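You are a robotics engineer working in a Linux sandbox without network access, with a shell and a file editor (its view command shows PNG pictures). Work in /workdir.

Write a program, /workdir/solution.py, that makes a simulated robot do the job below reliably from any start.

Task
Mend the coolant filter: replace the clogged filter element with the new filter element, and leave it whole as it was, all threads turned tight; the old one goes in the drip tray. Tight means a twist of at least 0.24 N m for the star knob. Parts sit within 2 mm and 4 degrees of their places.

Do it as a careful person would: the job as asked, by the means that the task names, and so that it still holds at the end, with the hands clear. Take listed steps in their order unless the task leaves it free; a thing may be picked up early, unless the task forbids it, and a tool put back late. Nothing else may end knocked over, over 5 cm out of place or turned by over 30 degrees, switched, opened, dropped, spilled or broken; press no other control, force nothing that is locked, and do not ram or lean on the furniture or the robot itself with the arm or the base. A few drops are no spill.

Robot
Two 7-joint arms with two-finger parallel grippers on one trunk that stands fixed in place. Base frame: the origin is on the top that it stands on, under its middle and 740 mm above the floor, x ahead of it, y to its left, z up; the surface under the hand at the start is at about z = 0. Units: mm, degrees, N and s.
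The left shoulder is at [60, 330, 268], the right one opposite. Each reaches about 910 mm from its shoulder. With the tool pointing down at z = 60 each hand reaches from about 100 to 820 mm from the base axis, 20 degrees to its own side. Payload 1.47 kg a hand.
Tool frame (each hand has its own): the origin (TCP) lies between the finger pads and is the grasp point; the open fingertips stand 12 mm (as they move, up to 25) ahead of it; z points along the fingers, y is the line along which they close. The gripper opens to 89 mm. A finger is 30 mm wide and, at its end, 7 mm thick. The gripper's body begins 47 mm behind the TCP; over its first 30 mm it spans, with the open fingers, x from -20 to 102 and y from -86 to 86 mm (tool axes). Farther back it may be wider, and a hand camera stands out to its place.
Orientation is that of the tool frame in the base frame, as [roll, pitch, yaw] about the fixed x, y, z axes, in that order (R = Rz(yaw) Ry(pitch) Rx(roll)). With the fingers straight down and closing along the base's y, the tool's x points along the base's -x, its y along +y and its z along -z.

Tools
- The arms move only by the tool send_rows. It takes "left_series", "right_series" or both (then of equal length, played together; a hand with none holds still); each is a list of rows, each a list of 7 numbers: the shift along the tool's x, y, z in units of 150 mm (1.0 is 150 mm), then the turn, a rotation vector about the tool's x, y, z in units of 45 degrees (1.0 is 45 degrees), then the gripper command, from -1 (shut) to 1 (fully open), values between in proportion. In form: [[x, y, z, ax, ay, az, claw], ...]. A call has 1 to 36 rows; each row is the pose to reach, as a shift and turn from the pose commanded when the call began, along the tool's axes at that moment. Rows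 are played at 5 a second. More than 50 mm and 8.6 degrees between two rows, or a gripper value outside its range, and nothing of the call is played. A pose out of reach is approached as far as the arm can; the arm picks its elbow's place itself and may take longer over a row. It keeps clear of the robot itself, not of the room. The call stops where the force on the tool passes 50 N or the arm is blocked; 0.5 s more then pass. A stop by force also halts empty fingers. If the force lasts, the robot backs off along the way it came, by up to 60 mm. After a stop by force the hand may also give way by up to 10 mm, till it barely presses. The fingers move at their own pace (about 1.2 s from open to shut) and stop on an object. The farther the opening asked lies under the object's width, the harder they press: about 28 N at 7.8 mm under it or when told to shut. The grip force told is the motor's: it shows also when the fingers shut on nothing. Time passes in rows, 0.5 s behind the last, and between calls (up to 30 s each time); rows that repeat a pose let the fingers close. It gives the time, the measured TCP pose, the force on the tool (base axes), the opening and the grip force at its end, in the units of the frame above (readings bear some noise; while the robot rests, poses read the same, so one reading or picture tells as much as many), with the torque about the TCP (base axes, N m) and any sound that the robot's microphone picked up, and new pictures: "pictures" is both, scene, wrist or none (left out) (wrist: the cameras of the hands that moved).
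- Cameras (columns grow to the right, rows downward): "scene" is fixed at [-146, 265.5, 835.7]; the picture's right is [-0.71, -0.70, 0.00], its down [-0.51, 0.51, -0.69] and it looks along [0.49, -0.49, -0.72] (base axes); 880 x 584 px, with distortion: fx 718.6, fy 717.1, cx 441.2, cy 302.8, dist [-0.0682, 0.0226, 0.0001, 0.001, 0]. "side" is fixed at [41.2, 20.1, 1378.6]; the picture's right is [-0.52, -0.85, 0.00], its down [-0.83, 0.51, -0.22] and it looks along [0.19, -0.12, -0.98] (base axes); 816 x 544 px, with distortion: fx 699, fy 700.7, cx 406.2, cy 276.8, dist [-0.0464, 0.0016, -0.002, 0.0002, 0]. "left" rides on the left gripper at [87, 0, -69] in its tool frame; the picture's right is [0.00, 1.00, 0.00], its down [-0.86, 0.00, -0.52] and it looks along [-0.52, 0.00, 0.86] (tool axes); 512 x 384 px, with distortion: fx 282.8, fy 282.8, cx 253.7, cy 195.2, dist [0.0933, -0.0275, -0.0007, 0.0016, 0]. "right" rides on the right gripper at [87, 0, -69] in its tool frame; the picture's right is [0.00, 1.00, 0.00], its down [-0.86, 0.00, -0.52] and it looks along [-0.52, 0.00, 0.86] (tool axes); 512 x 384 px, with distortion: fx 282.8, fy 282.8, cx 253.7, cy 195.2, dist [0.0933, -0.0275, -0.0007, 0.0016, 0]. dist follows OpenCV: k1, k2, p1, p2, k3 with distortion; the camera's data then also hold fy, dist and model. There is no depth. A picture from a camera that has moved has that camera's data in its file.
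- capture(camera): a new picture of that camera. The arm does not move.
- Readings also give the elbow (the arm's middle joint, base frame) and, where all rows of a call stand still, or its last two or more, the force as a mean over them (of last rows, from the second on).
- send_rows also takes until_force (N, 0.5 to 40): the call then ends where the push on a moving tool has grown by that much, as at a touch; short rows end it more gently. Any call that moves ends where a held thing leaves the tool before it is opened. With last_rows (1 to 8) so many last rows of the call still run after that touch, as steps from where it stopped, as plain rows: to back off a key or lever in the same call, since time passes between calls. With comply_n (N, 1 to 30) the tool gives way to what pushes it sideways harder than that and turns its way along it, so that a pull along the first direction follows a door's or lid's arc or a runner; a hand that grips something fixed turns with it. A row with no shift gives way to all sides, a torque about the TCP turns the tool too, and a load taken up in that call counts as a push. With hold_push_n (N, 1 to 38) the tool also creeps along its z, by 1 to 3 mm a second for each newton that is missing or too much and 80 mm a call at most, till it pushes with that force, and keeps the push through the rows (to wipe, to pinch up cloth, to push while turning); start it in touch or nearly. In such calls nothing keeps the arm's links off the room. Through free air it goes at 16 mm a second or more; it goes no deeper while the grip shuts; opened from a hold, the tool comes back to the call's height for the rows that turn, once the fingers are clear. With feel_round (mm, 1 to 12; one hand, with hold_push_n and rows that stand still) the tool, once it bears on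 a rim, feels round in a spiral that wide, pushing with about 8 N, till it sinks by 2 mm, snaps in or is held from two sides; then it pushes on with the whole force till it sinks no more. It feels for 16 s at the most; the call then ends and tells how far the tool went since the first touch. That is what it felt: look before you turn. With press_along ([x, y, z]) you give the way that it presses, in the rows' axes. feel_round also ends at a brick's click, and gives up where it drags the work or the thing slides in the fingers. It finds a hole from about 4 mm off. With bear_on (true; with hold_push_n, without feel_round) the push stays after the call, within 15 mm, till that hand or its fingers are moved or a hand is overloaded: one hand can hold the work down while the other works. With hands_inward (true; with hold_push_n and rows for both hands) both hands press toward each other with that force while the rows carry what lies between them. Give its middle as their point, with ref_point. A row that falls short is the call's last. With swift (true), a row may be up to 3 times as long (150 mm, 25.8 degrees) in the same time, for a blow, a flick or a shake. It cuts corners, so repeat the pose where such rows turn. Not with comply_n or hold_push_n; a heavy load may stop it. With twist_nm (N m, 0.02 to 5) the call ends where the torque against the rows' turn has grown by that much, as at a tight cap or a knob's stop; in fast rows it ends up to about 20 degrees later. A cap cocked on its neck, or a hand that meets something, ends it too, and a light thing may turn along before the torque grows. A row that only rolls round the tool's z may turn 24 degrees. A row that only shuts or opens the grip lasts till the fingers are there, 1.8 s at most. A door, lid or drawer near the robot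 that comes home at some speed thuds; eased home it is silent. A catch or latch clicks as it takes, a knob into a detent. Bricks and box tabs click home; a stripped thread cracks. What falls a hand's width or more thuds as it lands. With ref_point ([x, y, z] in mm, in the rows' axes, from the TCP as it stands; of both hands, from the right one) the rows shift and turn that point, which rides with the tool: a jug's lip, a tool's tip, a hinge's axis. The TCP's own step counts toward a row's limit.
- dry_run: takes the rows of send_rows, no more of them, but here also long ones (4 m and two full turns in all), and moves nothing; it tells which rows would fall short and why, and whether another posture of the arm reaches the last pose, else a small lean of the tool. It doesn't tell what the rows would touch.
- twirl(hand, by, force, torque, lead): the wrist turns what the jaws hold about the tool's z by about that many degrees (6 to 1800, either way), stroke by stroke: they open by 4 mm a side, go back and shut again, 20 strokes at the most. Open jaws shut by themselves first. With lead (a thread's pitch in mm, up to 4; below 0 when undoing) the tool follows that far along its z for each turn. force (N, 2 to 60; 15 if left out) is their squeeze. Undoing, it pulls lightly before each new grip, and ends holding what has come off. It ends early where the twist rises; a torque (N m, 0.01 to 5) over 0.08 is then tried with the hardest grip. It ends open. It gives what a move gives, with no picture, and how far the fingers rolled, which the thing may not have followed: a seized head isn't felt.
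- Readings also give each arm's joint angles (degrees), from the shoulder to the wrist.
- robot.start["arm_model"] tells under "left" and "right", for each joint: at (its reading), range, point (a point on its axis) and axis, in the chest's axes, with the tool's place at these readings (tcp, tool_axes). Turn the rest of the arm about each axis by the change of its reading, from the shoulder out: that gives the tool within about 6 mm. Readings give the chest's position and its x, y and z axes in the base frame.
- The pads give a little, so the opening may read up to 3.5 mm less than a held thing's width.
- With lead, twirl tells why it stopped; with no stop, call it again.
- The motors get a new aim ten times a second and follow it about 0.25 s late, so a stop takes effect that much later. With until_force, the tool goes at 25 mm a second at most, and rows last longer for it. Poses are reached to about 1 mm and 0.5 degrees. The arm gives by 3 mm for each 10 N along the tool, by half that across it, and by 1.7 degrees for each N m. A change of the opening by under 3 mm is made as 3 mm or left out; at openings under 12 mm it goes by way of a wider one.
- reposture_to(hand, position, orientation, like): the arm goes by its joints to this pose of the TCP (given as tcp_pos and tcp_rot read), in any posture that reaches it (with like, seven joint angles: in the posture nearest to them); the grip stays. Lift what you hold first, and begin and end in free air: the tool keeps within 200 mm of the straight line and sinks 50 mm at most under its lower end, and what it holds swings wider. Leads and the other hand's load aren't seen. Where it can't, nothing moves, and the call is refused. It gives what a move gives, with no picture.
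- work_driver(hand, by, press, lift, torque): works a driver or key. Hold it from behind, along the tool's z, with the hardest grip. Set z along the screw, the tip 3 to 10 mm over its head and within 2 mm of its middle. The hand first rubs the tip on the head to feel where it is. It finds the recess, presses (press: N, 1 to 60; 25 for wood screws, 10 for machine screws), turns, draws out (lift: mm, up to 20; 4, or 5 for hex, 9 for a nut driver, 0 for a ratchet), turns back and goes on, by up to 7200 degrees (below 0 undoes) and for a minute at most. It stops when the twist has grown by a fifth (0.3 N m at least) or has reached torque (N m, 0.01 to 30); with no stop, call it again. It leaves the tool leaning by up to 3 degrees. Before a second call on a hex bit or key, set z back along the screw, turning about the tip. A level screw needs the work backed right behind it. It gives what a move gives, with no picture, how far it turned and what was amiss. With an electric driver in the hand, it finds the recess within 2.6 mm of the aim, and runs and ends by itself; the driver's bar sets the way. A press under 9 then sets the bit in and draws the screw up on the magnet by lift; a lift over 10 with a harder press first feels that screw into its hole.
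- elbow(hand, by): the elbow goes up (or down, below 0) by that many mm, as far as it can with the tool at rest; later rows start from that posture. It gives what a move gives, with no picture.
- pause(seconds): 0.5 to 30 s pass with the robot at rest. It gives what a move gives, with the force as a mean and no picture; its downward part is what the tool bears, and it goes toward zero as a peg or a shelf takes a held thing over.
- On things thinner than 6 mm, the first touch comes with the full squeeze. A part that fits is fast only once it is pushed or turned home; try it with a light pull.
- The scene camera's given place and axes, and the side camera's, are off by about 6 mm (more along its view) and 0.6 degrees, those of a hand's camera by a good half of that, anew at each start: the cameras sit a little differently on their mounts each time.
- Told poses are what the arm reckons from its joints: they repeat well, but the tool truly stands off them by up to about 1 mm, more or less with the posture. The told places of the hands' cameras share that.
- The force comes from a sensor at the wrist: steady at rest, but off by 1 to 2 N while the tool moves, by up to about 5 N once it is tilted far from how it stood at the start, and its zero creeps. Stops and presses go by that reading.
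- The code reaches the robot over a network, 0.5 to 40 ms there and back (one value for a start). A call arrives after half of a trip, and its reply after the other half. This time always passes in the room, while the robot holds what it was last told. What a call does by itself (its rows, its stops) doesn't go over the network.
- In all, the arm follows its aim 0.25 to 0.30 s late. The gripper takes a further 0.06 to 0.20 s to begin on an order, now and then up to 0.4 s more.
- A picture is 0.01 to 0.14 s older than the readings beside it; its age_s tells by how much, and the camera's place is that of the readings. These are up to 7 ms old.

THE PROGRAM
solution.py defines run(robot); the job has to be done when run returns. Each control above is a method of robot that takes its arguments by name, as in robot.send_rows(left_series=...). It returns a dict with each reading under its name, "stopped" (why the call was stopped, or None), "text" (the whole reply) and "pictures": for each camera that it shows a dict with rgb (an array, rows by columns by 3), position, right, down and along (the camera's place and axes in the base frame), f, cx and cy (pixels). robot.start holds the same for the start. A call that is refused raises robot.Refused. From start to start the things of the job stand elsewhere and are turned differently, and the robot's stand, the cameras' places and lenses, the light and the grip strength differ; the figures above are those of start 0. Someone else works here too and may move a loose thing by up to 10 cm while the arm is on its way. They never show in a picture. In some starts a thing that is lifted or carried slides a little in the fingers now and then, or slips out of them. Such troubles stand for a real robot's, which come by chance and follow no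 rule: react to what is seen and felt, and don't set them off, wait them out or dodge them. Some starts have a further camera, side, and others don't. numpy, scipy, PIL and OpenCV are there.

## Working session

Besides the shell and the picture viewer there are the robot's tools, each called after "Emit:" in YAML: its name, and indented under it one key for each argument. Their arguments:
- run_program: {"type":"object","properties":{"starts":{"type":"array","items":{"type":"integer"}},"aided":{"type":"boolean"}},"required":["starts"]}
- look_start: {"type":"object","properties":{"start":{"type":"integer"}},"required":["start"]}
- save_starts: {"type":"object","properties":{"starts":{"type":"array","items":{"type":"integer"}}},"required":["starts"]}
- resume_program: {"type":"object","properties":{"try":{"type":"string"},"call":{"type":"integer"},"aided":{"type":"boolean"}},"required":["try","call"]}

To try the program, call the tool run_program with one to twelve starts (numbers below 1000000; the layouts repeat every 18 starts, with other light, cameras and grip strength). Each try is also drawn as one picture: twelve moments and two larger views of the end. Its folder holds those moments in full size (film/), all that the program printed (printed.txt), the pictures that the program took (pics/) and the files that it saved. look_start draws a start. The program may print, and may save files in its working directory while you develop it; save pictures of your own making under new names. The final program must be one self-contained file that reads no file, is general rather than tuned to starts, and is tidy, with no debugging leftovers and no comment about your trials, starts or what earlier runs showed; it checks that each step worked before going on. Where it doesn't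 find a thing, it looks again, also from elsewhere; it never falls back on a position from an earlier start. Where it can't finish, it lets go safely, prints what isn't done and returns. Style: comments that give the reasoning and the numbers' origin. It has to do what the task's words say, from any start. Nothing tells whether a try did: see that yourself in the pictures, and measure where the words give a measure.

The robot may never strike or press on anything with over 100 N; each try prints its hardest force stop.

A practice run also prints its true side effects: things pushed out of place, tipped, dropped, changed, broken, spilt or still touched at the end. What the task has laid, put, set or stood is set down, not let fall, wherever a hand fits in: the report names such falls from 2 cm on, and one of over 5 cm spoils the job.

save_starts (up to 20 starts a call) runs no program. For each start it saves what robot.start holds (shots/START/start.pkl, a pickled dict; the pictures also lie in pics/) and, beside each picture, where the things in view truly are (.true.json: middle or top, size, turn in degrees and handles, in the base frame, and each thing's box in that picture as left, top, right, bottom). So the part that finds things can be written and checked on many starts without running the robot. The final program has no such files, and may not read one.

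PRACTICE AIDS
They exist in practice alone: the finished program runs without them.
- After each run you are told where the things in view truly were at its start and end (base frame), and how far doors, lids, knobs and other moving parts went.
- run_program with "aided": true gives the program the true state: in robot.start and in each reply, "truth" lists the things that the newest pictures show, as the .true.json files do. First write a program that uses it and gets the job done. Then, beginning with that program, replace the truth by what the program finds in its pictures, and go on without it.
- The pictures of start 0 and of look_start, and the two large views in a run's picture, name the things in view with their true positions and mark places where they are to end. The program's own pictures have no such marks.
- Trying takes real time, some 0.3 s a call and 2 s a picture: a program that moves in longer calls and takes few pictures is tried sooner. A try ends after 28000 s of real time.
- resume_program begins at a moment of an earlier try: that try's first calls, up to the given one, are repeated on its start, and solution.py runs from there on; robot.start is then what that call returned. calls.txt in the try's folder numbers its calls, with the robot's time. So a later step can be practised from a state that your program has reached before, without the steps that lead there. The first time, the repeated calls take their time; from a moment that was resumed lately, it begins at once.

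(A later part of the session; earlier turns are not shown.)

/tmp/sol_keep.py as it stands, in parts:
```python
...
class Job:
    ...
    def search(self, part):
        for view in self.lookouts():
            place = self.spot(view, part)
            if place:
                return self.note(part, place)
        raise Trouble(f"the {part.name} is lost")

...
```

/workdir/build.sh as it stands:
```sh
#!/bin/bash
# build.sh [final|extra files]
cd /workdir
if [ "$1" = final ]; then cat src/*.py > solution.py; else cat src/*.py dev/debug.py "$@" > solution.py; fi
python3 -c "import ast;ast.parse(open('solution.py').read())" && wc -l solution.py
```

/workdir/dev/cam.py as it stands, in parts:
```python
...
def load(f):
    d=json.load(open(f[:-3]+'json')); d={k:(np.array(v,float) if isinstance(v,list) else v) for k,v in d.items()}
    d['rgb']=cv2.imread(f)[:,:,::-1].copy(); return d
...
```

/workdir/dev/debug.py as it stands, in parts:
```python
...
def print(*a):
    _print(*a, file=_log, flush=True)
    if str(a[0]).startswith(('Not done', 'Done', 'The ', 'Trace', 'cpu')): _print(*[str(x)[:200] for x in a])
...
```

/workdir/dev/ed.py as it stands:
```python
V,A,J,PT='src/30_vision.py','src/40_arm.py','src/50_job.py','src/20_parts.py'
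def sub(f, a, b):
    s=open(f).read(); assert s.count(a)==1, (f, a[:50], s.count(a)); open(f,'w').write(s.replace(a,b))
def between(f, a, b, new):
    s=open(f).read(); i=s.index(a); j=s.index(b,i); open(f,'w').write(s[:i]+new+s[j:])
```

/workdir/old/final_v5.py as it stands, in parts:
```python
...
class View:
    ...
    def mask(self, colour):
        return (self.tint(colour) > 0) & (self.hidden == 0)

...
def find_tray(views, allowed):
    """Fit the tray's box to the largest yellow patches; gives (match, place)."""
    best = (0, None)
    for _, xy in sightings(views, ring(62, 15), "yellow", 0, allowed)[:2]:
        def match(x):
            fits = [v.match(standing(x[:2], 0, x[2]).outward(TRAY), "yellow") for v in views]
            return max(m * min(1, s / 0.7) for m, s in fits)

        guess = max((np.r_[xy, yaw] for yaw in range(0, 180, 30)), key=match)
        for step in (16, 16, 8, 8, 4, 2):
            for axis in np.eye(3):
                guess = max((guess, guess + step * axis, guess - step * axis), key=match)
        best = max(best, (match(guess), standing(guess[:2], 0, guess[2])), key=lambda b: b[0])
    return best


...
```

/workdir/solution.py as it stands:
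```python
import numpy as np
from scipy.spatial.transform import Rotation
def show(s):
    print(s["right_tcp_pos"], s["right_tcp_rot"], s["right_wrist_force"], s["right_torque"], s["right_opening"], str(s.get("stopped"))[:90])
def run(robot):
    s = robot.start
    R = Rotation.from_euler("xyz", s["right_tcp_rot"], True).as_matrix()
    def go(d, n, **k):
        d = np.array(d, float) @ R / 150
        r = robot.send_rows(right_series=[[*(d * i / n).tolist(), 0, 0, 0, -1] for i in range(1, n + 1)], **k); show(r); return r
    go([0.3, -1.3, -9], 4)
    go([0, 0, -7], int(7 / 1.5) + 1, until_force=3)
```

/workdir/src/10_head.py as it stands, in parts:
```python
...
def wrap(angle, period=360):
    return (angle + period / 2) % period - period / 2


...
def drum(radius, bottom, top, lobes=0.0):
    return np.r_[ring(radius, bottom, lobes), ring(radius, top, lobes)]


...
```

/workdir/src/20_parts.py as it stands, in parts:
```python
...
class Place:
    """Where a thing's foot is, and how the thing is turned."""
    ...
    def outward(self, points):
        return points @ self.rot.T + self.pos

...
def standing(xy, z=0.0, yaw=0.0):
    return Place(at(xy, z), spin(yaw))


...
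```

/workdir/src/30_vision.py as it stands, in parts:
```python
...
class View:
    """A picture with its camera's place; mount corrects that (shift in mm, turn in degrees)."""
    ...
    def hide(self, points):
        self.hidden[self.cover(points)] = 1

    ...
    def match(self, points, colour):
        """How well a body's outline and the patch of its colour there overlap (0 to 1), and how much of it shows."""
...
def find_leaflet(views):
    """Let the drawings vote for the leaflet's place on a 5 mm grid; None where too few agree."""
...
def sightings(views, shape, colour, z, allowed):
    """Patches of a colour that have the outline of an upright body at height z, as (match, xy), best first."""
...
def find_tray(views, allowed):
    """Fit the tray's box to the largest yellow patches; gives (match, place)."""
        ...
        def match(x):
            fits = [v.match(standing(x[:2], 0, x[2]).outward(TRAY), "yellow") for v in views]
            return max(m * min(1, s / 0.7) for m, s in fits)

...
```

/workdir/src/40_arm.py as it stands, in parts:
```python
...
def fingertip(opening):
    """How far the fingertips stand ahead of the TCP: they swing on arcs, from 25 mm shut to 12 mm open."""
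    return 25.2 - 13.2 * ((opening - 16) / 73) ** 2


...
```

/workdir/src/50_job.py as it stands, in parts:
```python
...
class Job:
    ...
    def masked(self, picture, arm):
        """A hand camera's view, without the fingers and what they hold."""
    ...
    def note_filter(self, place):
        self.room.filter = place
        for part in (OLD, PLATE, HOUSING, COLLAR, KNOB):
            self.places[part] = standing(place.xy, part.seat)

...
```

```bash
cd /workdir; ./build.sh final; grep -E "^calibrate|stroke|start_thread|bring_over|^ +#|lower" runs/051_start2453/log.txt | awk '/start_thread/{f=1} NR<8||f' | cut -c1-190 | head -24; ls runs/*/log.txt | wc -l
```

```text
1557 solution.py
calibrate = None P(229.3 139.2 0.0 y0 t0.0)[-1.07, -1.62, 1.75, -0.37, 0.02, -0.21]P(229.3 138.9 121.0 y0 t0.0)
   stroke 28 t57 120 P(230.3 141.3 152.1 y60 t0.3) op 34.4 F [ 2.3  9.2 -0.3] Tz -0.02 [ 64  11   6 117  -1  52  11] 
  #29 send_rows t58 P(230.3 141.3 152.1 y60 t0.3) op 34.4 F [ 1.6  4.3 -0.2] stopped in row 4 TOUCH  
   stroke 34 t71 240 P(230.1 141.2 153.1 y60 t0.6) op 34.4 F [1.4 6.7 0. ] Tz -0.01 [ 60  10  11 117  -2  52  11] 
  #35 send_rows t72 P(230.1 141.2 153.1 y60 t0.6) op 34.4 F [1.8 4.4 0. ] stopped in row 4 TOUCH  
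   stroke 40 t85 360 P(230.2 141.5 152.8 y61 t0.2) op 34.4 F [ 0.9  7.  -0.1] Tz -0.02 [ 56  11  15 117  -4  52  12] 
  #41 send_rows t87 P(230.2 141.5 152.8 y61 t0.2) op 34.4 F [1.2 4.6 0. ] stopped in row 4 TOUCH  
 > start_thread call 317
  bring_over ([229.3 139.2 128. ]) (0) (0) 30 = P(228.8 138.8 158.5 y80 t0.1)  q[ 70   7   0 115   0  58 -10]
   #324 send_rows t601 P(229.1 138.2 159.2 y80 t0.5) op 34.4 F [-0.1  0.4  0.8] stopped in row 10 TOUCH  
  lower P(228.8 138.8 158.5 y80 t0.1) = 0.70 
  #325 send_rows t603 P(227.4 139.7 159.2 y20 t0.1) op 34.4 F [-1.1  3.   1.8]   
  #326 send_rows t604 P(227.4 139.6 159.1 y20 t0.0) op 34.4 F [-0.4  3.  -0.2] stopped in row 4 TOUCH  
   stroke 331 t616 120 P(231.3 141.1 158.9 y20 t0.3) op 34.4 F [6.4 6.7 0. ] Tz 0.03 [ 73  10  -3 116   0  53  50] 
   stroke 336 t629 239 P(231.3 141.0 159.2 y20 t0.1) op 34.4 F [ 6.7  5.7 -0.1] Tz 0.02 [ 73  10  -3 116   1  53  50] 
   stroke 341 t642 359 P(230.9 140.9 158.7 y20 t0.5) op 34.4 F [6.8 7.  0.2] Tz 0.02 [ 73  10  -3 117   0  53  50] 
   stroke 346 t655 479 P(230.2 140.6 157.9 y20 t0.1) op 34.4 F [5.  4.4 0.1] Tz 0.04 [ 72  10  -2 117   1  53  50] 
   stroke 351 t668 599 P(230.3 140.7 158.1 y20 t0.2) op 34.4 F [4.7 3.7 0.4] Tz 0.04 [ 72  10  -2 117   0  53  50] 
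   stroke 356 t681 719 P(231.1 141.1 156.8 y20 t0.2) op 34.4 F [6.7 6.4 0.4] Tz 0.03 [ 72  10  -2 116   0  53  50] 
   stroke 361 t694 839 P(230.7 140.5 156.7 y20 t0.1) op 34.4 F [4.9 5.6 0.3] Tz 0.02 [ 72  10  -2 117   0  53  50] 
   stroke 366 t707 959 P(230.3 140.4 156.4 y21 t0.2) op 34.4 F [2.9 4.8 0.1] Tz 0.04 [ 72  10  -2 117   0  53  49] 
   stroke 371 t720 1079 P(230.0 140.5 156.1 y20 t0.2) op 34.4 F [3.  4.8 0.2] Tz 0.03 [ 72  10  -2 117   1  53  49] 
   stroke 376 t733 1199 P(230.4 140.7 155.6 y20 t0.3) op 34.4 F [3.7 5.  0. ] Tz 0.01 [ 71  10  -1 117   0  53  50] 
   stroke 381 t746 1318 P(230.8 141.1 155.3 y20 t0.4) op 34.4 F [5.8 6.2 0.3] Tz 0.03 [ 71  10  -1 117   0  53  50] 
49
```

```bash
cd /workdir; ./build.sh final; cmp solution.py old/final_v5.py && echo same
```

```text
1557 solution.py
same
```

Emit:
run_program:
  starts: [2472,2491,2510,2529,2548,2567,2586,2605,2624,2643,2662,2681]

```text
start 2472: the program ran to its end; ended at 868 s after 478 calls; force stops 0; side effects: none; picture: runs/058_start2472/film.png
truly, at the start (base frame, mm): new filter element middle [148.0, -183.0, 28.0], turned 83.0 degrees; filter housing middle [180.0, -60.0, 71.0], turned -90.0 degrees; sealing collar middle [180.0, -60.0, 116.0], turned -90.0 degrees; star knob middle [180.0, -60.0, 132.0], turned -90.0 degrees; tray top [379.0, -391.0, 4.0], turned -125.0 degrees; leaflet middle [499.0, -43.0, 133.0], turned -82.0 degrees; drip tray middle [379.0, -391.0, 15.0], turned -125.0 degrees
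truly, at the end (base frame, mm): new filter element middle [180.0, -60.0, 64.0], turned 123.0 degrees; filter housing middle [180.0, -60.0, 71.0], turned -89.0 degrees; sealing collar middle [180.0, -60.0, 116.0], turned -89.0 degrees; star knob middle [180.0, -60.0, 132.0], turned -87.0 degrees; clogged filter element middle [379.0, -391.0, 32.0], turned -150.0 degrees; tray top [379.0, -391.0, 4.0], turned -125.0 degrees; leaflet middle [499.0, -43.0, 133.0], turned -82.0 degrees
Finding the things
Taking the star knob off
Taking the sealing collar off
Taking the filter housing off
Taking the pressure plate off
Putting the clogged element in the tray
Fitting the new element
Fitting the pressure plate
Fitting the filter housing
  Trying again, because the filter housing does not stand as it did.
Fitting the sealing collar
Screwing the star knob tight
Done: the new element is in, the knob is tight and the clogged element is in the tray.

start 2491: the program ran to its end; ended at 978 s after 544 calls; force stops 0; side effects: none; picture: runs/058_start2491/film.png
truly, at the start (base frame, mm): new filter element middle [222.0, -70.0, 28.0], turned 30.0 degrees; filter housing middle [230.0, 140.0, 71.0], turned -90.0 degrees; sealing collar middle [230.0, 140.0, 116.0], turned -90.0 degrees; star knob middle [230.0, 140.0, 132.0], turned -90.0 degrees; tray top [469.0, -108.0, 4.0], turned -104.0 degrees; leaflet middle [445.0, 278.0, 133.0], turned -106.0 degrees; drip tray middle [469.0, -108.0, 15.0], turned -104.0 degrees
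truly, at the end (base frame, mm): new filter element middle [230.0, 140.0, 64.0], turned 69.0 degrees; filter housing middle [230.0, 140.0, 71.0], turned -62.0 degrees; sealing collar middle [230.0, 140.0, 117.0], turned -80.0 degrees; star knob middle [230.0, 140.0, 132.0], turned -27.0 degrees; clogged filter element middle [469.0, -109.0, 32.0], turned -171.0 degrees; tray top [469.0, -108.0, 4.0], turned -104.0 degrees; leaflet middle [445.0, 278.0, 133.0], turned -106.0 degrees; drip tray middle [469.0, -108.0, 15.0], turned -104.0 degrees
Finding the things
Taking the star knob off
Taking the sealing collar off
Taking the filter housing off
  Trying again, because the filter housing may not stand as it should.
Taking the pressure plate off
Putting the clogged element in the tray
Fitting the new element
  Trying again, because the new element slipped out.
  Trying again, because the new element does not stand as it did.
Fitting the pressure plate
Fitting the filter housing
Fitting the sealing collar
Screwing the star knob tight
Done: the new element is in, the knob is tight and the clogged element is in the tray.

start 2510: the program ran to its end; ended at 840 s after 462 calls; force stops 0; side effects: none; picture: runs/058_start2510/film.png
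truly, at the start (base frame, mm): new filter element middle [290.0, -309.0, 28.0], turned -116.0 degrees; filter housing middle [347.0, -233.0, 71.0], turned -45.0 degrees; sealing collar middle [347.0, -233.0, 116.0], turned -45.0 degrees; star knob middle [347.0, -233.0, 132.0], turned -45.0 degrees; tray top [524.0, -274.0, 4.0], turned -67.0 degrees; leaflet middle [576.0, 0.0, 133.0], turned -48.0 degrees; drip tray middle [524.0, -274.0, 15.0], turned -67.0 degrees
truly, at the end (base frame, mm): new filter element middle [346.0, -233.0, 64.0], turned 2.0 degrees; filter housing middle [346.0, -234.0, 71.0], turned -45.0 degrees; sealing collar middle [347.0, -234.0, 117.0], turned -39.0 degrees; star knob middle [347.0, -233.0, 132.0], turned 30.0 degrees; clogged filter element middle [526.0, -266.0, 32.0], turned -46.0 degrees; tray top [524.0, -274.0, 4.0], turned -67.0 degrees; drip tray middle [524.0, -274.0, 15.0], turned -67.0 degrees; leaflet middle [576.0, 0.0, 133.0], turned -48.0 degrees
Finding the things
Taking the star knob off
Taking the sealing collar off
Taking the filter housing off
Taking the pressure plate off
Putting the clogged element in the tray
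Fitting the new element
Fitting the pressure plate
Fitting the filter housing
Fitting the sealing collar
Screwing the star knob tight
Done: the new element is in, the knob is tight and the clogged element is in the tray.

start 2529: the program ran to its end; ended at 1051 s after 607 calls; force stops 0; side effects: none; picture: runs/058_start2529/film.png
truly, at the start (base frame, mm): new filter element middle [100.0, -136.0, 28.0], turned 125.0 degrees; filter housing middle [180.0, -10.0, 71.0], turned -90.0 degrees; sealing collar middle [180.0, -10.0, 116.0], turned -90.0 degrees; star knob middle [180.0, -10.0, 132.0], turned -90.0 degrees; tray top [459.0, -401.0, 4.0], turned -66.0 degrees; leaflet middle [522.0, 75.0, 133.0], turned -87.0 degrees; drip tray middle [459.0, -401.0, 15.0], turned -66.0 degrees
truly, at the end (base frame, mm): new filter element middle [180.0, -10.0, 64.0], turned -101.0 degrees; filter housing middle [180.0, -10.0, 71.0], turned -90.0 degrees; star knob middle [180.0, -10.0, 132.0], turned -50.0 degrees; tray top [459.0, -401.0, 4.0], turned -66.0 degrees; leaflet middle [522.0, 75.0, 133.0], turned -87.0 degrees
Finding the things
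Taking the star knob off
  Trying again, because the star knob may not stand as it should.
Taking the sealing collar off
Taking the filter housing off
Taking the pressure plate off
  Trying again, because the pressure plate slipped out.
Putting the clogged element in the tray
  Trying again, because the tray keeps moving.
  Trying again, because the tray keeps moving.
Fitting the new element
  Trying again, because the new element slipped out.
Fitting the pressure plate
Fitting the filter housing
Fitting the sealing collar
Screwing the star knob tight
Done: the new element is in, the knob is tight and the clogged element is in the tray.

start 2548: the program ran to its end; ended at 818 s after 464 calls; force stops 0; side effects: none; picture: runs/058_start2548/film.png
truly, at the start (base frame, mm): new filter element middle [523.0, -256.0, 28.0], turned 141.0 degrees; filter housing middle [347.0, -233.0, 71.0], turned -45.0 degrees; sealing collar middle [347.0, -233.0, 116.0], turned -45.0 degrees; star knob middle [347.0, -233.0, 132.0], turned -45.0 degrees; tray top [770.0, -332.0, 4.0], turned -39.0 degrees; leaflet middle [611.0, -6.0, 133.0], turned -49.0 degrees
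truly, at the end (base frame, mm): new filter element middle [346.0, -233.0, 64.0], turned 161.0 degrees; filter housing middle [347.0, -233.0, 71.0], turned -34.0 degrees; sealing collar middle [346.0, -234.0, 117.0], turned -55.0 degrees; star knob middle [347.0, -233.0, 132.0], turned 34.0 degrees; tray top [770.0, -332.0, 4.0], turned -39.0 degrees; leaflet middle [611.0, -6.0, 133.0], turned -49.0 degrees
Finding the things
Taking the star knob off
Taking the sealing collar off
Taking the filter housing off
Taking the pressure plate off
Putting the clogged element in the tray
Fitting the new element
Fitting the pressure plate
Fitting the filter housing
Fitting the sealing collar
Screwing the star knob tight
  Trying again, because things keep being moved.
Done: the new element is in, the knob is tight and the clogged element is in the tray.

start 2567: the program ran to its end; ended at 831 s after 461 calls; force stops 0; side effects: none; picture: runs/058_start2567/film.png
truly, at the start (base frame, mm): new filter element middle [220.0, -236.0, 28.0], turned 160.0 degrees; filter housing middle [180.0, -110.0, 71.0], turned -90.0 degrees; sealing collar middle [180.0, -110.0, 116.0], turned -90.0 degrees; star knob middle [180.0, -110.0, 132.0], turned -90.0 degrees; tray top [377.0, -464.0, 4.0], turned -88.0 degrees; leaflet middle [535.0, -81.0, 133.0], turned -97.0 degrees; drip tray middle [377.0, -464.0, 15.0], turned -88.0 degrees
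truly, at the end (base frame, mm): new filter element middle [180.0, -110.0, 64.0], turned -120.0 degrees; filter housing middle [180.0, -110.0, 71.0], turned -101.0 degrees; sealing collar middle [180.0, -110.0, 117.0], turned -91.0 degrees; star knob middle [180.0, -110.0, 132.0], turned -87.0 degrees; clogged filter element middle [379.0, -467.0, 32.0], turned -151.0 degrees; tray top [377.0, -464.0, 4.0], turned -88.0 degrees; leaflet middle [535.0, -81.0, 133.0], turned -97.0 degrees
Finding the things
Taking the star knob off
Taking the sealing collar off
Taking the filter housing off
Taking the pressure plate off
Putting the clogged element in the tray
Fitting the new element
Fitting the pressure plate
Fitting the filter housing
Fitting the sealing collar
Screwing the star knob tight
Done: the new element is in, the knob is tight and the clogged element is in the tray.

start 2586: the program ran to its end; ended at 845 s after 468 calls; force stops 0; side effects: none; picture: runs/058_start2586/film.png
truly, at the start (base frame, mm): new filter element middle [236.0, -122.0, 28.0], turned -60.0 degrees; filter housing middle [230.0, 40.0, 71.0], turned -90.0 degrees; star knob middle [230.0, 40.0, 132.0], turned -90.0 degrees; tray top [549.0, -333.0, 4.0], turned -119.0 degrees; leaflet middle [483.0, 60.0, 133.0], turned -85.0 degrees; drip tray middle [549.0, -333.0, 15.0], turned -119.0 degrees
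truly, at the end (base frame, mm): new filter element middle [230.0, 40.0, 64.0], turned -40.0 degrees; filter housing middle [230.0, 40.0, 71.0], turned -90.0 degrees; star knob middle [230.0, 40.0, 132.0], turned 12.0 degrees; clogged filter element middle [555.0, -343.0, 32.0], turned 150.0 degrees; tray top [549.0, -333.0, 4.0], turned -119.0 degrees; leaflet middle [483.0, 60.0, 133.0], turned -85.0 degrees
Finding the things
Taking the star knob off
Taking the sealing collar off
Taking the filter housing off
Taking the pressure plate off
Putting the clogged element in the tray
Fitting the new element
Fitting the pressure plate
Fitting the filter housing
  Trying again, because the filter housing does not stand as it did.
Fitting the sealing collar
Screwing the star knob tight
Done: the new element is in, the knob is tight and the clogged element is in the tray.

start 2605: the program ran to its end; ended at 882 s after 476 calls; force stops 0; side effects: none; picture: runs/058_start2605/film.png
truly, at the start (base frame, mm): new filter element middle [222.0, 52.0, 28.0], turned 164.0 degrees; filter housing middle [130.0, 140.0, 71.0], turned -90.0 degrees; sealing collar middle [130.0, 140.0, 116.0], turned -90.0 degrees; star knob middle [130.0, 140.0, 132.0], turned -90.0 degrees; tray top [170.0, -114.0, 4.0], turned 116.0 degrees; leaflet middle [502.0, 93.0, 133.0], turned -88.0 degrees; drip tray middle [170.0, -114.0, 15.0], turned 116.0 degrees
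truly, at the end (base frame, mm): new filter element middle [130.0, 140.0, 64.0], turned -175.0 degrees; filter housing middle [130.0, 140.0, 71.0], turned -90.0 degrees; star knob middle [130.0, 140.0, 132.0], turned 34.0 degrees; clogged filter element middle [169.0, -118.0, 32.0], turned -151.0 degrees; tray top [170.0, -114.0, 4.0], turned 116.0 degrees; drip tray middle [170.0, -114.0, 15.0], turned 116.0 degrees; leaflet middle [502.0, 93.0, 133.0], turned -88.0 degrees
Finding the things
Taking the star knob off
Taking the sealing collar off
Taking the filter housing off
Taking the pressure plate off
Putting the clogged element in the tray
Fitting the new element
Fitting the pressure plate
  Trying again, because things keep being moved.
Fitting the filter housing
  Trying again, because the filter housing slipped out.
Fitting the sealing collar
Screwing the star knob tight
Done: the new element is in, the knob is tight and the clogged element is in the tray.

start 2624: the program ran to its end; ended at 1075 s after 660 calls; force stops 0; side effects: none; picture: runs/058_start2624/film.png
truly, at the start (base frame, mm): new filter element middle [132.0, -69.0, 28.0], turned 150.0 degrees; filter housing middle [80.0, 190.0, 71.0], turned -90.0 degrees; star knob middle [80.0, 190.0, 132.0], turned -90.0 degrees; tray top [270.0, -286.0, 4.0], turned -69.0 degrees; leaflet middle [314.0, 316.0, 133.0], turned -87.0 degrees; drip tray middle [270.0, -286.0, 15.0], turned -69.0 degrees
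truly, at the end (base frame, mm): new filter element middle [80.0, 190.0, 64.0], turned 86.0 degrees; filter housing middle [80.0, 190.0, 71.0], turned -100.0 degrees; star knob middle [80.0, 190.0, 132.0], turned -59.0 degrees; clogged filter element middle [270.0, -292.0, 32.0], turned -70.0 degrees; tray top [270.0, -286.0, 4.0], turned -69.0 degrees; leaflet middle [314.0, 316.0, 133.0], turned -87.0 degrees
Finding the things
Taking the star knob off
Taking the sealing collar off
Taking the filter housing off
Taking the pressure plate off
Putting the clogged element in the tray
Fitting the new element
Fitting the pressure plate
Fitting the filter housing
Fitting the sealing collar
Screwing the star knob tight
Done: the new element is in, the knob is tight and the clogged element is in the tray.

start 2643: the program ran to its end; ended at 834 s after 456 calls; force stops 0; side effects: none; picture: runs/058_start2643/film.png
truly, at the start (base frame, mm): new filter element middle [200.0, -134.0, 28.0], turned -22.0 degrees; filter housing middle [180.0, -10.0, 71.0], turned -90.0 degrees; sealing collar middle [180.0, -10.0, 116.0], turned -90.0 degrees; star knob middle [180.0, -10.0, 132.0], turned -90.0 degrees; tray top [472.0, -241.0, 4.0], turned -136.0 degrees; leaflet middle [491.0, 124.0, 133.0], turned -86.0 degrees; drip tray middle [472.0, -241.0, 15.0], turned -136.0 degrees
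truly, at the end (base frame, mm): new filter element middle [180.0, -10.0, 64.0], turned -23.0 degrees; filter housing middle [180.0, -10.0, 71.0], turned -90.0 degrees; star knob middle [180.0, -10.0, 132.0], turned -49.0 degrees; clogged filter element middle [475.0, -240.0, 32.0], turned -170.0 degrees; tray top [472.0, -241.0, 4.0], turned -136.0 degrees; leaflet middle [491.0, 124.0, 133.0], turned -86.0 degrees; drip tray middle [472.0, -241.0, 15.0], turned -136.0 degrees
Finding the things
Taking the star knob off
Taking the sealing collar off
Taking the filter housing off
Taking the pressure plate off
Putting the clogged element in the tray
Fitting the new element
Fitting the pressure plate
Fitting the filter housing
Fitting the sealing collar
Screwing the star knob tight
Done: the new element is in, the knob is tight and the clogged element is in the tray.

start 2662: the program ran to its end; ended at 800 s after 438 calls; force stops 0; side effects: none; picture: runs/058_start2662/film.png
truly, at the start (base frame, mm): new filter element middle [210.0, -85.0, 28.0], turned -175.0 degrees; filter housing middle [180.0, 40.0, 71.0], turned -90.0 degrees; sealing collar middle [180.0, 40.0, 116.0], turned -90.0 degrees; star knob middle [180.0, 40.0, 132.0], turned -90.0 degrees; tray top [396.0, -367.0, 4.0], turned -67.0 degrees; leaflet middle [482.0, 87.0, 133.0], turned -86.0 degrees; drip tray middle [396.0, -367.0, 15.0], turned -67.0 degrees
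truly, at the end (base frame, mm): new filter element middle [180.0, 40.0, 64.0], turned -174.0 degrees; filter housing middle [180.0, 40.0, 71.0], turned -79.0 degrees; sealing collar middle [180.0, 40.0, 117.0], turned -111.0 degrees; star knob middle [180.0, 40.0, 132.0], turned -24.0 degrees; clogged filter element middle [398.0, -367.0, 32.0], turned -170.0 degrees; tray top [396.0, -367.0, 4.0], turned -67.0 degrees; leaflet middle [482.0, 87.0, 133.0], turned -86.0 degrees
Finding the things
Taking the star knob off
Taking the sealing collar off
Taking the filter housing off
Taking the pressure plate off
Putting the clogged element in the tray
Fitting the new element
Fitting the pressure plate
Fitting the filter housing
Fitting the sealing collar
Screwing the star knob tight
Done: the new element is in, the knob is tight and the clogged element is in the tray.

start 2681: the program ran to its end; ended at 834 s after 458 calls; force stops 0; side effects: none; picture: runs/058_start2681/film.png
truly, at the start (base frame, mm): new filter element middle [230.0, -129.0, 28.0], turned 137.0 degrees; filter housing middle [276.0, -233.0, 71.0], turned -45.0 degrees; sealing collar middle [276.0, -233.0, 116.0], turned -45.0 degrees; star knob middle [276.0, -233.0, 132.0], turned -45.0 degrees; tray top [735.0, -401.0, 4.0], turned -47.0 degrees; leaflet middle [412.0, -35.0, 133.0], turned -41.0 degrees
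truly, at the end (base frame, mm): new filter element middle [276.0, -233.0, 64.0], turned 77.0 degrees; filter housing middle [276.0, -233.0, 71.0], turned -42.0 degrees; sealing collar middle [276.0, -233.0, 117.0], turned -45.0 degrees; star knob middle [276.0, -233.0, 132.0], turned -30.0 degrees; clogged filter element middle [734.0, -401.0, 32.0], turned 31.0 degrees; tray top [735.0, -401.0, 4.0], turned -47.0 degrees; leaflet middle [412.0, -35.0, 133.0], turned -41.0 degrees
Finding the things
Taking the star knob off
Taking the sealing collar off
Taking the filter housing off
Taking the pressure plate off
Putting the clogged element in the tray
Fitting the new element
Fitting the pressure plate
Fitting the filter housing
Fitting the sealing collar
Screwing the star knob tight
Done: the new element is in, the knob is tight and the clogged element is in the tray.
```

```bash
cd /workdir; python3 - <<'E'
import json,glob,os
d='runs/058_start2529/pics/'
for f in sorted(glob.glob(d+'*_right.json')):
    j=json.load(open(f)); n=os.path.basename(f)[:3]
    if 230<int(n)<440: print(n,[round(x) for x in j['position']],[round(x,2) for x in j['along']],end=' | ')
E
cat montage.py
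```

```text
233 [226, 62, 206] [-0.27, -0.45, -0.85] | 248 [326, -105, 370] [-0.4, -0.33, -0.86] | 251 [178, -132, 370] [0.49, -0.17, -0.86] | 253 [276, -246, 369] [-0.1, 0.51, -0.86] | 255 [265, -303, 209] [0.02, 0.52, -0.85] | 257 [405, -183, 210] [-0.51, 0.07, -0.86] | 259 [284, -31, 210] [-0.06, -0.51, -0.86] | 261 [135, -139, 209] [0.51, -0.1, -0.85] | 262 [135, -139, 209] [0.51, -0.1, -0.85] | 267 [226, 63, 189] [-0.26, -0.45, -0.86] | 275 [546, -397, 177] [-0.52, 0.0, -0.85] | 278 [521, -477, 177] [-0.4, 0.33, -0.85] | 281 [548, -400, 177] [-0.52, 0.0, -0.85] | 283 [521, -478, 177] [-0.4, 0.33, -0.85] | 289 [303, 184, 166] [-0.26, -0.44, -0.86] | 297 [303, 185, 219] [-0.25, -0.45, -0.86] | 300 [305, 184, 153] [-0.26, -0.44, -0.86] | 313 [547, -402, 176] [-0.52, 0.0, -0.85] | 316 [521, -479, 176] [-0.4, 0.34, -0.85] | 320 [549, -402, 176] [-0.52, 0.0, -0.86] | 323 [521, -479, 176] [-0.4, 0.33, -0.85] | 330 [305, 184, 164] [-0.26, -0.45, -0.86] | 337 [304, 184, 219] [-0.26, -0.45, -0.86] | 340 [304, 184, 154] [-0.26, -0.45, -0.86] | 351 [549, -402, 177] [-0.52, 0.0, -0.86] | 356 [549, -400, 176] [-0.52, -0.0, -0.86] | 360 [88, -208, 233] [0.06, 0.35, -0.93] | 362 [89, -207, 170] [0.06, 0.36, -0.93] | 372 [133, -4, 369] [-0.11, -0.51, -0.86] | 374 [31, -115, 369] [0.49, 0.15, -0.86] | 377 [178, -147, 369] [-0.38, 0.35, -0.86] | 379 [220, -165, 209] [-0.45, 0.26, -0.85] | 381 [213, -18, 209] [-0.42, -0.3, -0.86] | 383 [65, 35, 260] [0.14, -0.5, -0.86] | 389 [-24, -205, 210] [0.44, 0.26, -0.86] | 390 [-24, -205, 210] [0.44, 0.26, -0.86] | 400 [165, -152, 219] [-0.4, 0.34, -0.85] | 402 [163, -153, 155] [-0.4, 0.33, -0.85] | 426 [223, 64, 284] [-0.24, -0.44, -0.86] | 429 [335, -108, 190] [-0.4, -0.33, -0.86] | 431 [334, -108, 115] [-0.4, -0.33, -0.86] | import cv2,numpy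 as np,sys
def montage(ims,cols,w,labels=None):
    out=[]
    h=int(w*ims[0].shape[0]/ims[0].shape[1])
    for i,im in enumerate(ims):
        t=cv2.resize(im,(w,h),interpolation=cv2.INTER_AREA if im.shape[1]>w else cv2.INTER_CUBIC)
        if labels: cv2.putText(t,str(labels[i]),(5,20),0,0.6,(0,0,255),2)
        out.append(t)
    while len(out)%cols: out.append(np.zeros_like(out[0]))
    return np.vstack([np.hstack(out[i:i+cols]) for i in range(0,len(out),cols)])
if __name__=='__main__':
    out,cols,w=sys.argv[1],int(sys.argv[2]),int(sys.argv[3])
    fs=sys.argv[4:]
    cv2.imwrite(out,montage([cv2.imread(f) for f in fs],cols,w,[f.split('/')[-1][:-4] if 'shots' not in f else f.split('/')[1] for f in fs]))
```

```bash
cd /workdir; p=runs/058_start2529/pics; python3 montage.py v/t2529.png 3 512 $p/275_right.png $p/278_right.png $p/281_right.png $p/351_right.png $p/356_right.png $(ls runs/058_start2548/pics/*_right.png | awk -F/ '{n=substr($NF,1,3)+0; if(n>=225&&n<=275) print}' | head -0); ls runs/058_start2548/pics | grep right.png | tr '\n' ' '
```

```text
000_right.png 006_right.png 009_right.png 011_right.png 014_right.png 016_right.png 019_right.png 021_right.png 026_right.png 169_right.png 180_right.png 189_right.png 198_right.png 211_right.png 220_right.png 231_right.png 242_right.png 254_right.png 260_right.png 264_right.png 266_right.png 284_right.png 287_right.png 289_right.png 306_right.png 309_right.png 311_right.png 333_right.png 336_right.png 338_right.png 354_right.png 359_right.png 362_right.png 364_right.png 514_right.png 
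```

View /workdir/v/t2529.png

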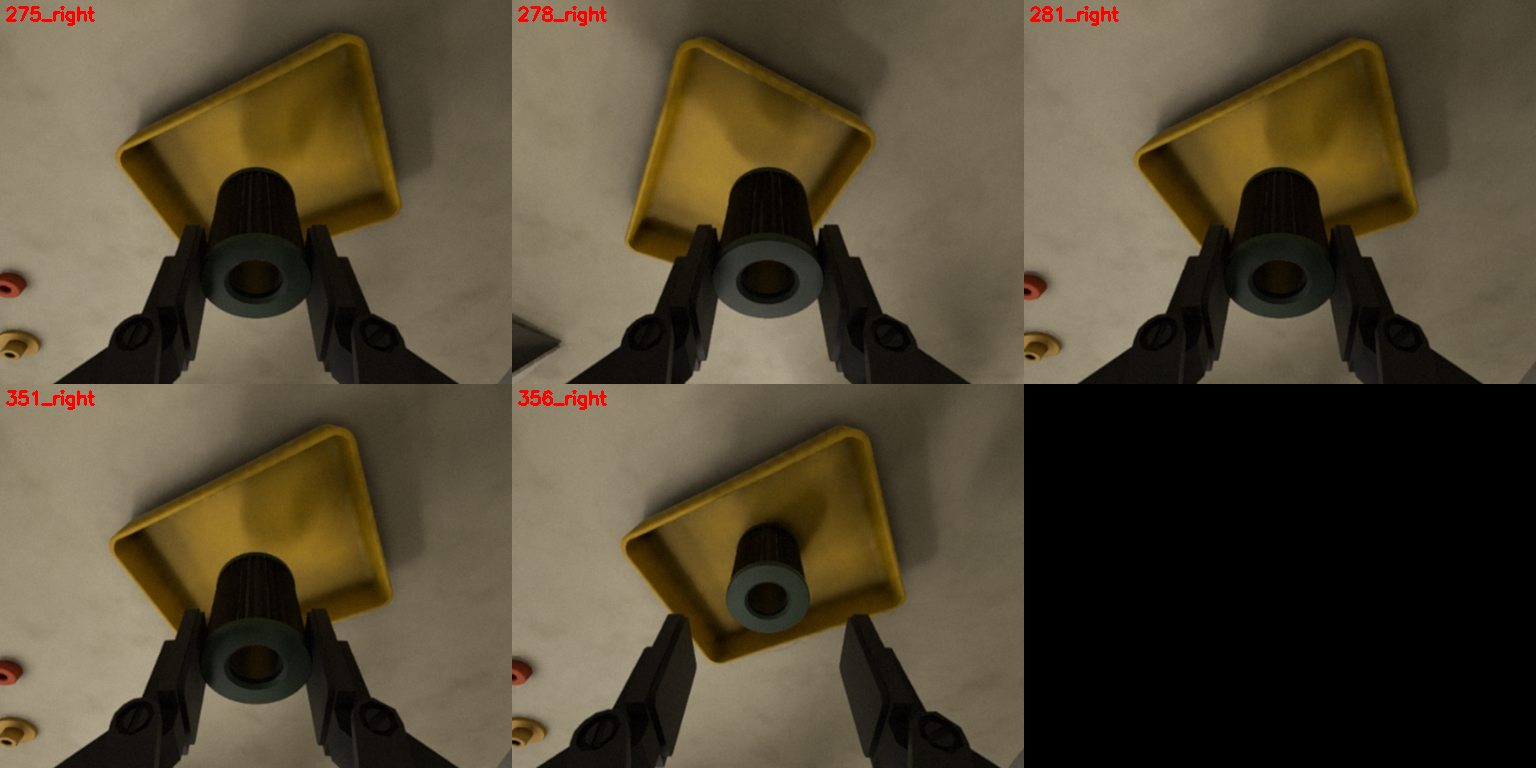

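```bash
cd /workdir; cat > dev/traytest.py <<'E'
import sys,json,glob,os,re,time,numpy as np,cv2
sys.path.insert(0,'/workdir')
import types
S=types.ModuleType('S'); sys.modules['S']=S; exec(''.join(open(f).read() for f in sorted(glob.glob('/workdir/src/*.py'))),S.__dict__)
def load(f,held=True):
    j=json.load(open(f[:-4]+'.json')); j['rgb']=cv2.imread(f)[...,::-1].copy()
    v=S.View(j)
    # tool from camera
    R=v.camera.rot; cam=np.array([[0,1,0],[-.857,0,-.515],[-.515,0,.857]]).T
    rot=R@cam.T; tool=S.Place(v.camera.pos-rot@[87,0,-69],rot)
    op=41 if held else 61; half,tip=op/2,S.fingertip(op)
    for side in (-1,1):
        v.hide(tool.outward(np.array([[x, side * (half + out), tip - back] for x in (-16, 16) for out, back in ((-0.5, -1), (9, -1), (-0.5, 60), (40, 60))])))
    if held: v.hide(tool.outward(S.drum(24,4,70)))
    return v,tool
if __name__=='__main__':
    for n in (275,278,281,283,313,316,320,323,351):
        v,tool=load('/workdir/runs/058_start2529/pics/%d_right.png'%n)
        m,p=S.find_tray([v],lambda *a:True)
        print(n,round(m,3),p.xy.round(),round(S.wrap(p.yaw,180)),'true match',np.round(v.match(S.standing((459,-401),0,-66).outward(S.TRAY),'yellow'),3),np.round(v.match(S.standing((459,-401),0,24).outward(S.TRAY),'yellow'),3),tool.pos.round())
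E
python3 dev/traytest.py
```

```text
275 0.787 [ 456. -424.] -64 true match [0.613 0.727] [0.903 0.75 ] [ 459. -397.  108.]
278 0.957 [ 462. -405.] 24 true match [0.588 0.699] [0.911 0.686] [ 454. -421.  108.]
281 0.967 [ 462. -404.] 24 true match [0.612 0.71 ] [0.907 0.737] [ 461. -400.  108.]
283 0.957 [ 462. -405.] 24 true match [0.584 0.696] [0.911 0.684] [ 454. -422.  108.]
313 0.97 [ 462. -404.] 24 true match [0.611 0.711] [0.902 0.74 ] [ 460. -402.  107.]
316 0.953 [ 462. -405.] 24 true match [0.585 0.693] [0.911 0.682] [ 454. -423.  107.]
320 0.966 [ 462. -404.] 24 true match [0.607 0.7  ] [0.909 0.729] [ 461. -402.  107.]
323 0.951 [ 461. -405.] 26 true match [0.586 0.687] [0.911 0.678] [ 455. -423.  107.]
351 0.968 [ 462. -405.] 24 true match [0.609 0.698] [0.899 0.728] [ 462. -402.  109.]
```

```bash
cd /workdir; python3 - <<'E'
exec(open('dev/ed.py').read())
sub(V,'''        guess = max((np.r_[xy, yaw] for yaw in range(0, 180, 30)), key=match)
        for step in (16, 16, 8, 8, 4, 2):
            for axis in np.eye(3):
                guess = max((guess, guess + step * axis, guess - step * axis), key=match)
        best = max(best, (match(guess), standing(guess[:2], 0, guess[2])), key=lambda b: b[0])
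''','''        # Partly hidden, it also fits fairly well crosswise and off its middle, so each turn is refined by itself.
        for yaw in range(0, 180, 45):
            guess = np.r_[xy, yaw]
            for step, axis in product((16, 16, 8, 8, 4, 2), np.eye(3)):
                guess = max((guess, guess + step * axis, guess - step * axis), key=match)
            best = max(best, (match(guess), standing(guess[:2], 0, guess[2])), key=lambda b: b[0])
''')
E
cat > dev/traytest2.py <<'E'
from traytest import *
from multiprocessing import Pool
O=types.ModuleType('O'); sys.modules['O']=O; exec(open('/workdir/old/final_v5.py').read(),O.__dict__)
TR={0:(481,-351),1:(457,-250),2:(446,-247),3:(612,-201),4:(444,-237),5:(449,-217),6:(379,-391),7:(469,-108),8:(524,-274),9:(459,-401),10:(770,-332),11:(377,-464),12:(549,-333),13:(171,-114),14:(270,-286),15:(472,-241),16:(396,-367),17:(735,-401)}
def one(d):
    n=int(d.split('start')[1]); xy=np.array(TR[n%18]); out=[]
    fs=[]
    for f in sorted(glob.glob(d+'/pics/*_right.png')):
        j=json.load(open(f[:-4]+'.json'))
        if np.linalg.norm(np.array(j['position'][:2])-xy)<130 and j['position'][2]<215:
            v,tool=load(f)
            if np.linalg.norm(tool.xy-xy)<45: fs.append(f)
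    for f in fs[:-1]:
        v,tool=load(f); v.mask('yellow'); r=[]
        for M in (O,S):
            t=time.process_time(); m,p=M.find_tray([v],lambda *a:True); r+=[m,np.linalg.norm(p.xy-xy),time.process_time()-t]
        out.append([n]+r)
    return out
if __name__=='__main__':
    ds=sorted(glob.glob('/workdir/runs/039_*')+glob.glob('/workdir/runs/050_*')+glob.glob('/workdir/runs/058_*'))
    r=np.array(sum(Pool(4).map(one,ds),[])); np.set_printoptions(precision=2,suppress=True)
    print(len(r)); print('old err',np.sort(r[:,2])[-8:],'min match',r[:,1].min(),'t',r[:,3].mean()); print('new err',np.sort(r[:,5])[-8:],'min match',r[:,4].min(),'t',r[:,6].mean()); print(r[r[:,5]>9])
E
cd dev; python3 traytest2.py
```

```text
49
old err [ 7.62  7.89 11.46 16.04 21.09 22.43 22.94 23.52] min match 0.7129941597868404 t 0.057708736938775554
new err [6.07 6.09 6.57 6.89 6.99 7.41 7.89 8.82] min match 0.8337906082719599 t 0.19870987155102038
[]
```

```bash
cd /workdir/dev; cat > traytest3.py <<'E'
from traytest2 import *
import pickle
class R: pass
def one(d):
    st=pickle.load(open(d+'/start.pkl','rb')); n=int(d.split('/')[-1]); xy=np.array(TR[n%18]); out=[]
    for drop in (None,'side'):
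        r=[n,drop is not None]
        for M in (O,S):
            rb=R(); rb.start=dict(st); rb.start['pictures']={k:v for k,v in st['pictures'].items() if k!=drop}
            j=M.Job(rb); arms={'left':j.idle,'right':j.arm}
            views=[j.masked(p,arms[k]) if k in arms else M.View(p) for k,p in rb.start['pictures'].items()]
            j.room.leaflet=M.find_leaflet(views) if M is O else lf
            lf=j.room.leaflet
            h=M.sightings(views,M.HOUSING.mark,'blue',30,j.on_bench)
            if h and h[0][0]>.35: j.note_filter(M.standing(h[0][1]))
            t=time.process_time(); m,p=M.find_tray(views,j.on_bench); r+=[m,np.linalg.norm(p.xy-xy) if p else -1,time.process_time()-t]
        out.append(r)
    return out
if __name__=='__main__':
    ds=[d for d in sorted(glob.glob('/workdir/shots/*')) if os.path.exists(d+'/start.pkl')]
    r=np.array(sum(Pool(4).map(one,ds),[]),float); np.set_printoptions(precision=2,suppress=True,linewidth=150)
    print(len(r))
    for name,k in (('old',2),('new',5)):
        ok=r[:,k]>.5; print(name,'found',ok.sum(),'err',np.sort(r[ok,k+1])[-10:],'t',r[:,k+2].mean())
    print(r[(r[:,5]>.5)&(r[:,6]>25)])
E
python3 traytest3.py
```

```text
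72
old found 72 err [10.88 11.18 11.51 11.51 11.76 11.83 11.94 12.79 28.55 34.17] t 0.358106772236111
new found 72 err [10.49 10.88 11.   11.76 12.13 12.13 24.88 24.88 28.55 34.2 ] t 1.2563511992222223
[[1024.      1.      0.95   34.17    0.29    0.95   34.2     0.97]
 [   9.      1.      0.95   28.55    0.27    0.95   28.55    0.96]]
```

```bash
cd /workdir; python3 - <<'E'
import json,glob,os
for d in ('058_start2472','058_start2586','050_start2301'):
    print(d)
    for f in sorted(glob.glob('runs/'+d+'/pics/*_right.json')):
        j=json.load(open(f)); n=os.path.basename(f)[:3]
        if 280<int(n)<380: print(n,[round(x) for x in j['position']],end=' | ')
    print()
E
```

```text
058_start2472
282 [247, -3, 254] | 285 [355, 56, 237] | 287 [354, 56, 176] | 291 [366, 49, 369] | 294 [226, -6, 369] | 296 [342, -100, 369] | 298 [360, -199, 209] | 300 [462, -97, 209] | 302 [362, 74, 210] | 304 [220, -44, 210] | 305 [220, -44, 210] | 309 [398, 10, 237] | 311 [396, 10, 175] | 329 [264, -32, 302] | 333 [255, 157, 186] | 335 [256, 157, 110] | 351 [249, -3, 250] | 355 [387, -62, 190] | 357 [386, -62, 122] | 
058_start2586
293 [272, 114, 253] | 296 [482, -272, 237] | 298 [483, -273, 175] | 303 [488, -296, 370] | 305 [352, -232, 369] | 307 [364, -381, 369] | 309 [219, -427, 209] | 311 [402, -409, 209] | 313 [391, -216, 209] | 315 [207, -218, 210] | 316 [207, -218, 210] | 320 [392, -317, 237] | 322 [394, -317, 175] | 337 [273, 114, 300] | 340 [386, -118, 186] | 342 [384, -117, 110] | 357 [274, 112, 249] | 362 [194, 152, 190] | 364 [194, 151, 120] | 
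050_start2301
292 [220, 63, 253] | 296 [332, 84, 237] | 298 [331, 85, 175] | 314 [220, 65, 300] | 317 [386, -116, 186] | 319 [384, -115, 109] | 323 [392, -125, 369] | 326 [242, -129, 369] | 328 [320, -257, 369] | 330 [273, -240, 209] | 332 [386, -94, 209] | 334 [286, 27, 209] | 336 [113, -105, 209] | 337 [113, -105, 209] | 340 [332, -136, 186] | 343 [331, -136, 110] | 359 [220, 63, 250] | 365 [351, 4, 191] | 367 [351, 6, 120] | 
```

```bash
cd /workdir; a=runs/058_start2472/pics; b=runs/058_start2586/pics; c=runs/050_start2301/pics; python3 montage.py v/stand.png 3 400 $a/285_right.png $a/287_right.png $a/309_right.png $b/296_right.png $b/298_right.png $b/320_right.png $c/317_right.png $c/319_right.png $c/340_right.png
```

```text
(no output)
```

View /workdir/v/stand.png

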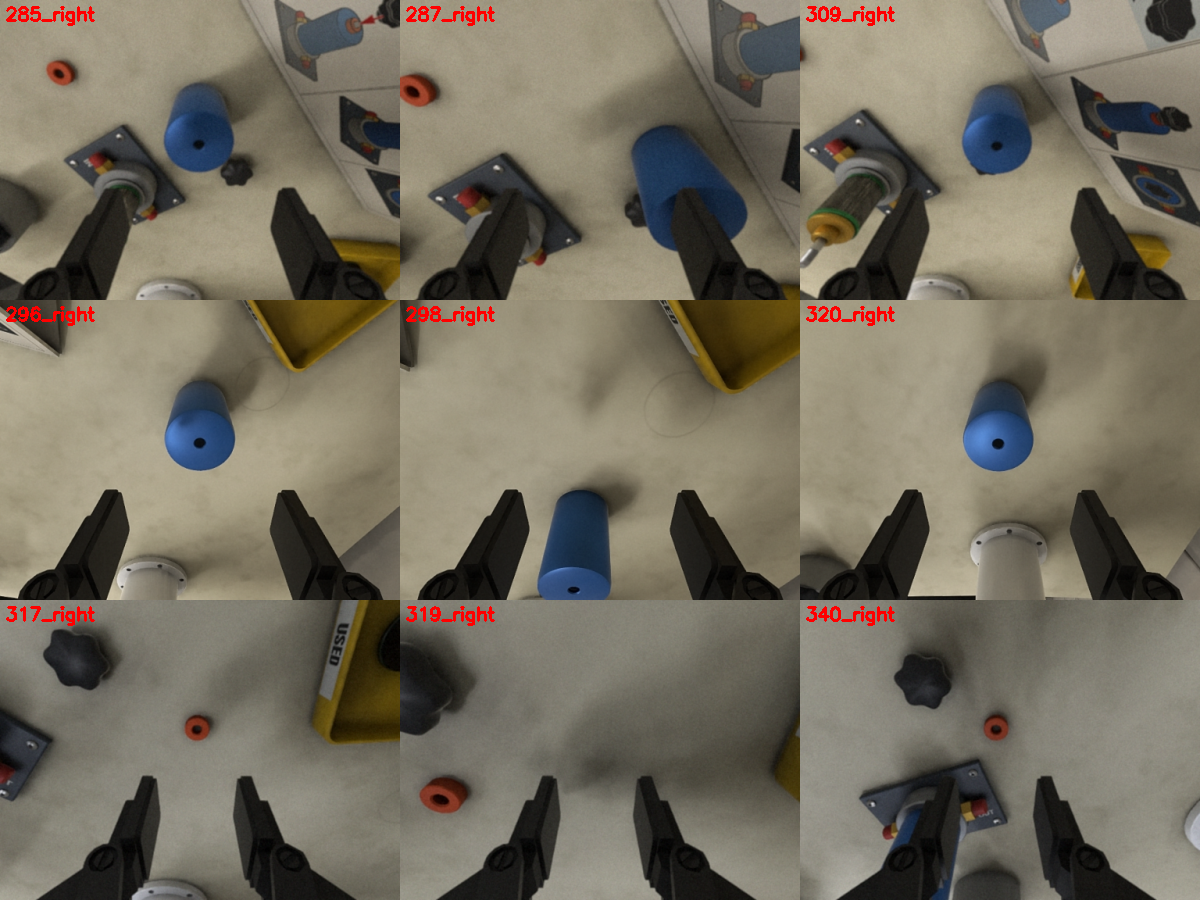

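```bash
cd /workdir; python3 - <<'E'
import re,glob,numpy as np
out=[]
for f in sorted(glob.glob('runs/*/log.txt')):
    L=open(f).read().split('\n')
    for i,l in enumerate(L):
        if '> start_thread' in l:
            seg=[x for x in L[i:i+25] if 'carry' not in x]
            try:
                k=next(k for k,x in enumerate(seg) if x.strip().startswith('lower'))
                g=np.array(re.search(r'P\((\S+) (\S+) ',seg[k]).groups(),float)
                m=re.search(r'P\((\S+) (\S+) .*F \[ *(\S+) +(\S+) ',seg[k-1]); t=np.array(m.groups(),float)
                out.append((f[5:18],*(t[:2]+0.15*t[2:]-g),*t[2:]))
            except Exception as e: pass
a=np.array([o[1:] for o in out]); print(len(a)); print('aim error',np.sort(np.hypot(a[:,0],a[:,1])).round(1)); print('side force',np.sort(np.hypot(a[:,2],a[:,3])).round(1))
E
```

```text
30
aim error [0.1 0.1 0.2 0.2 0.3 0.3 0.5 0.6 0.6 0.7 0.7 0.8 0.8 0.9 1.1 1.2 1.5 1.5
 1.6 1.6 1.6 1.7 1.7 1.9 1.9 2.1 2.2 2.5 3.1 3.4]
side force [0.2 0.3 0.3 0.4 0.4 0.4 0.5 0.5 0.5 0.7 0.7 0.8 0.8 0.9 0.9 1.  1.2 1.4
 2.3 2.4 2.5 2.7 3.2 3.2 3.3 4.  4.1 4.5 4.6 6. ]
```

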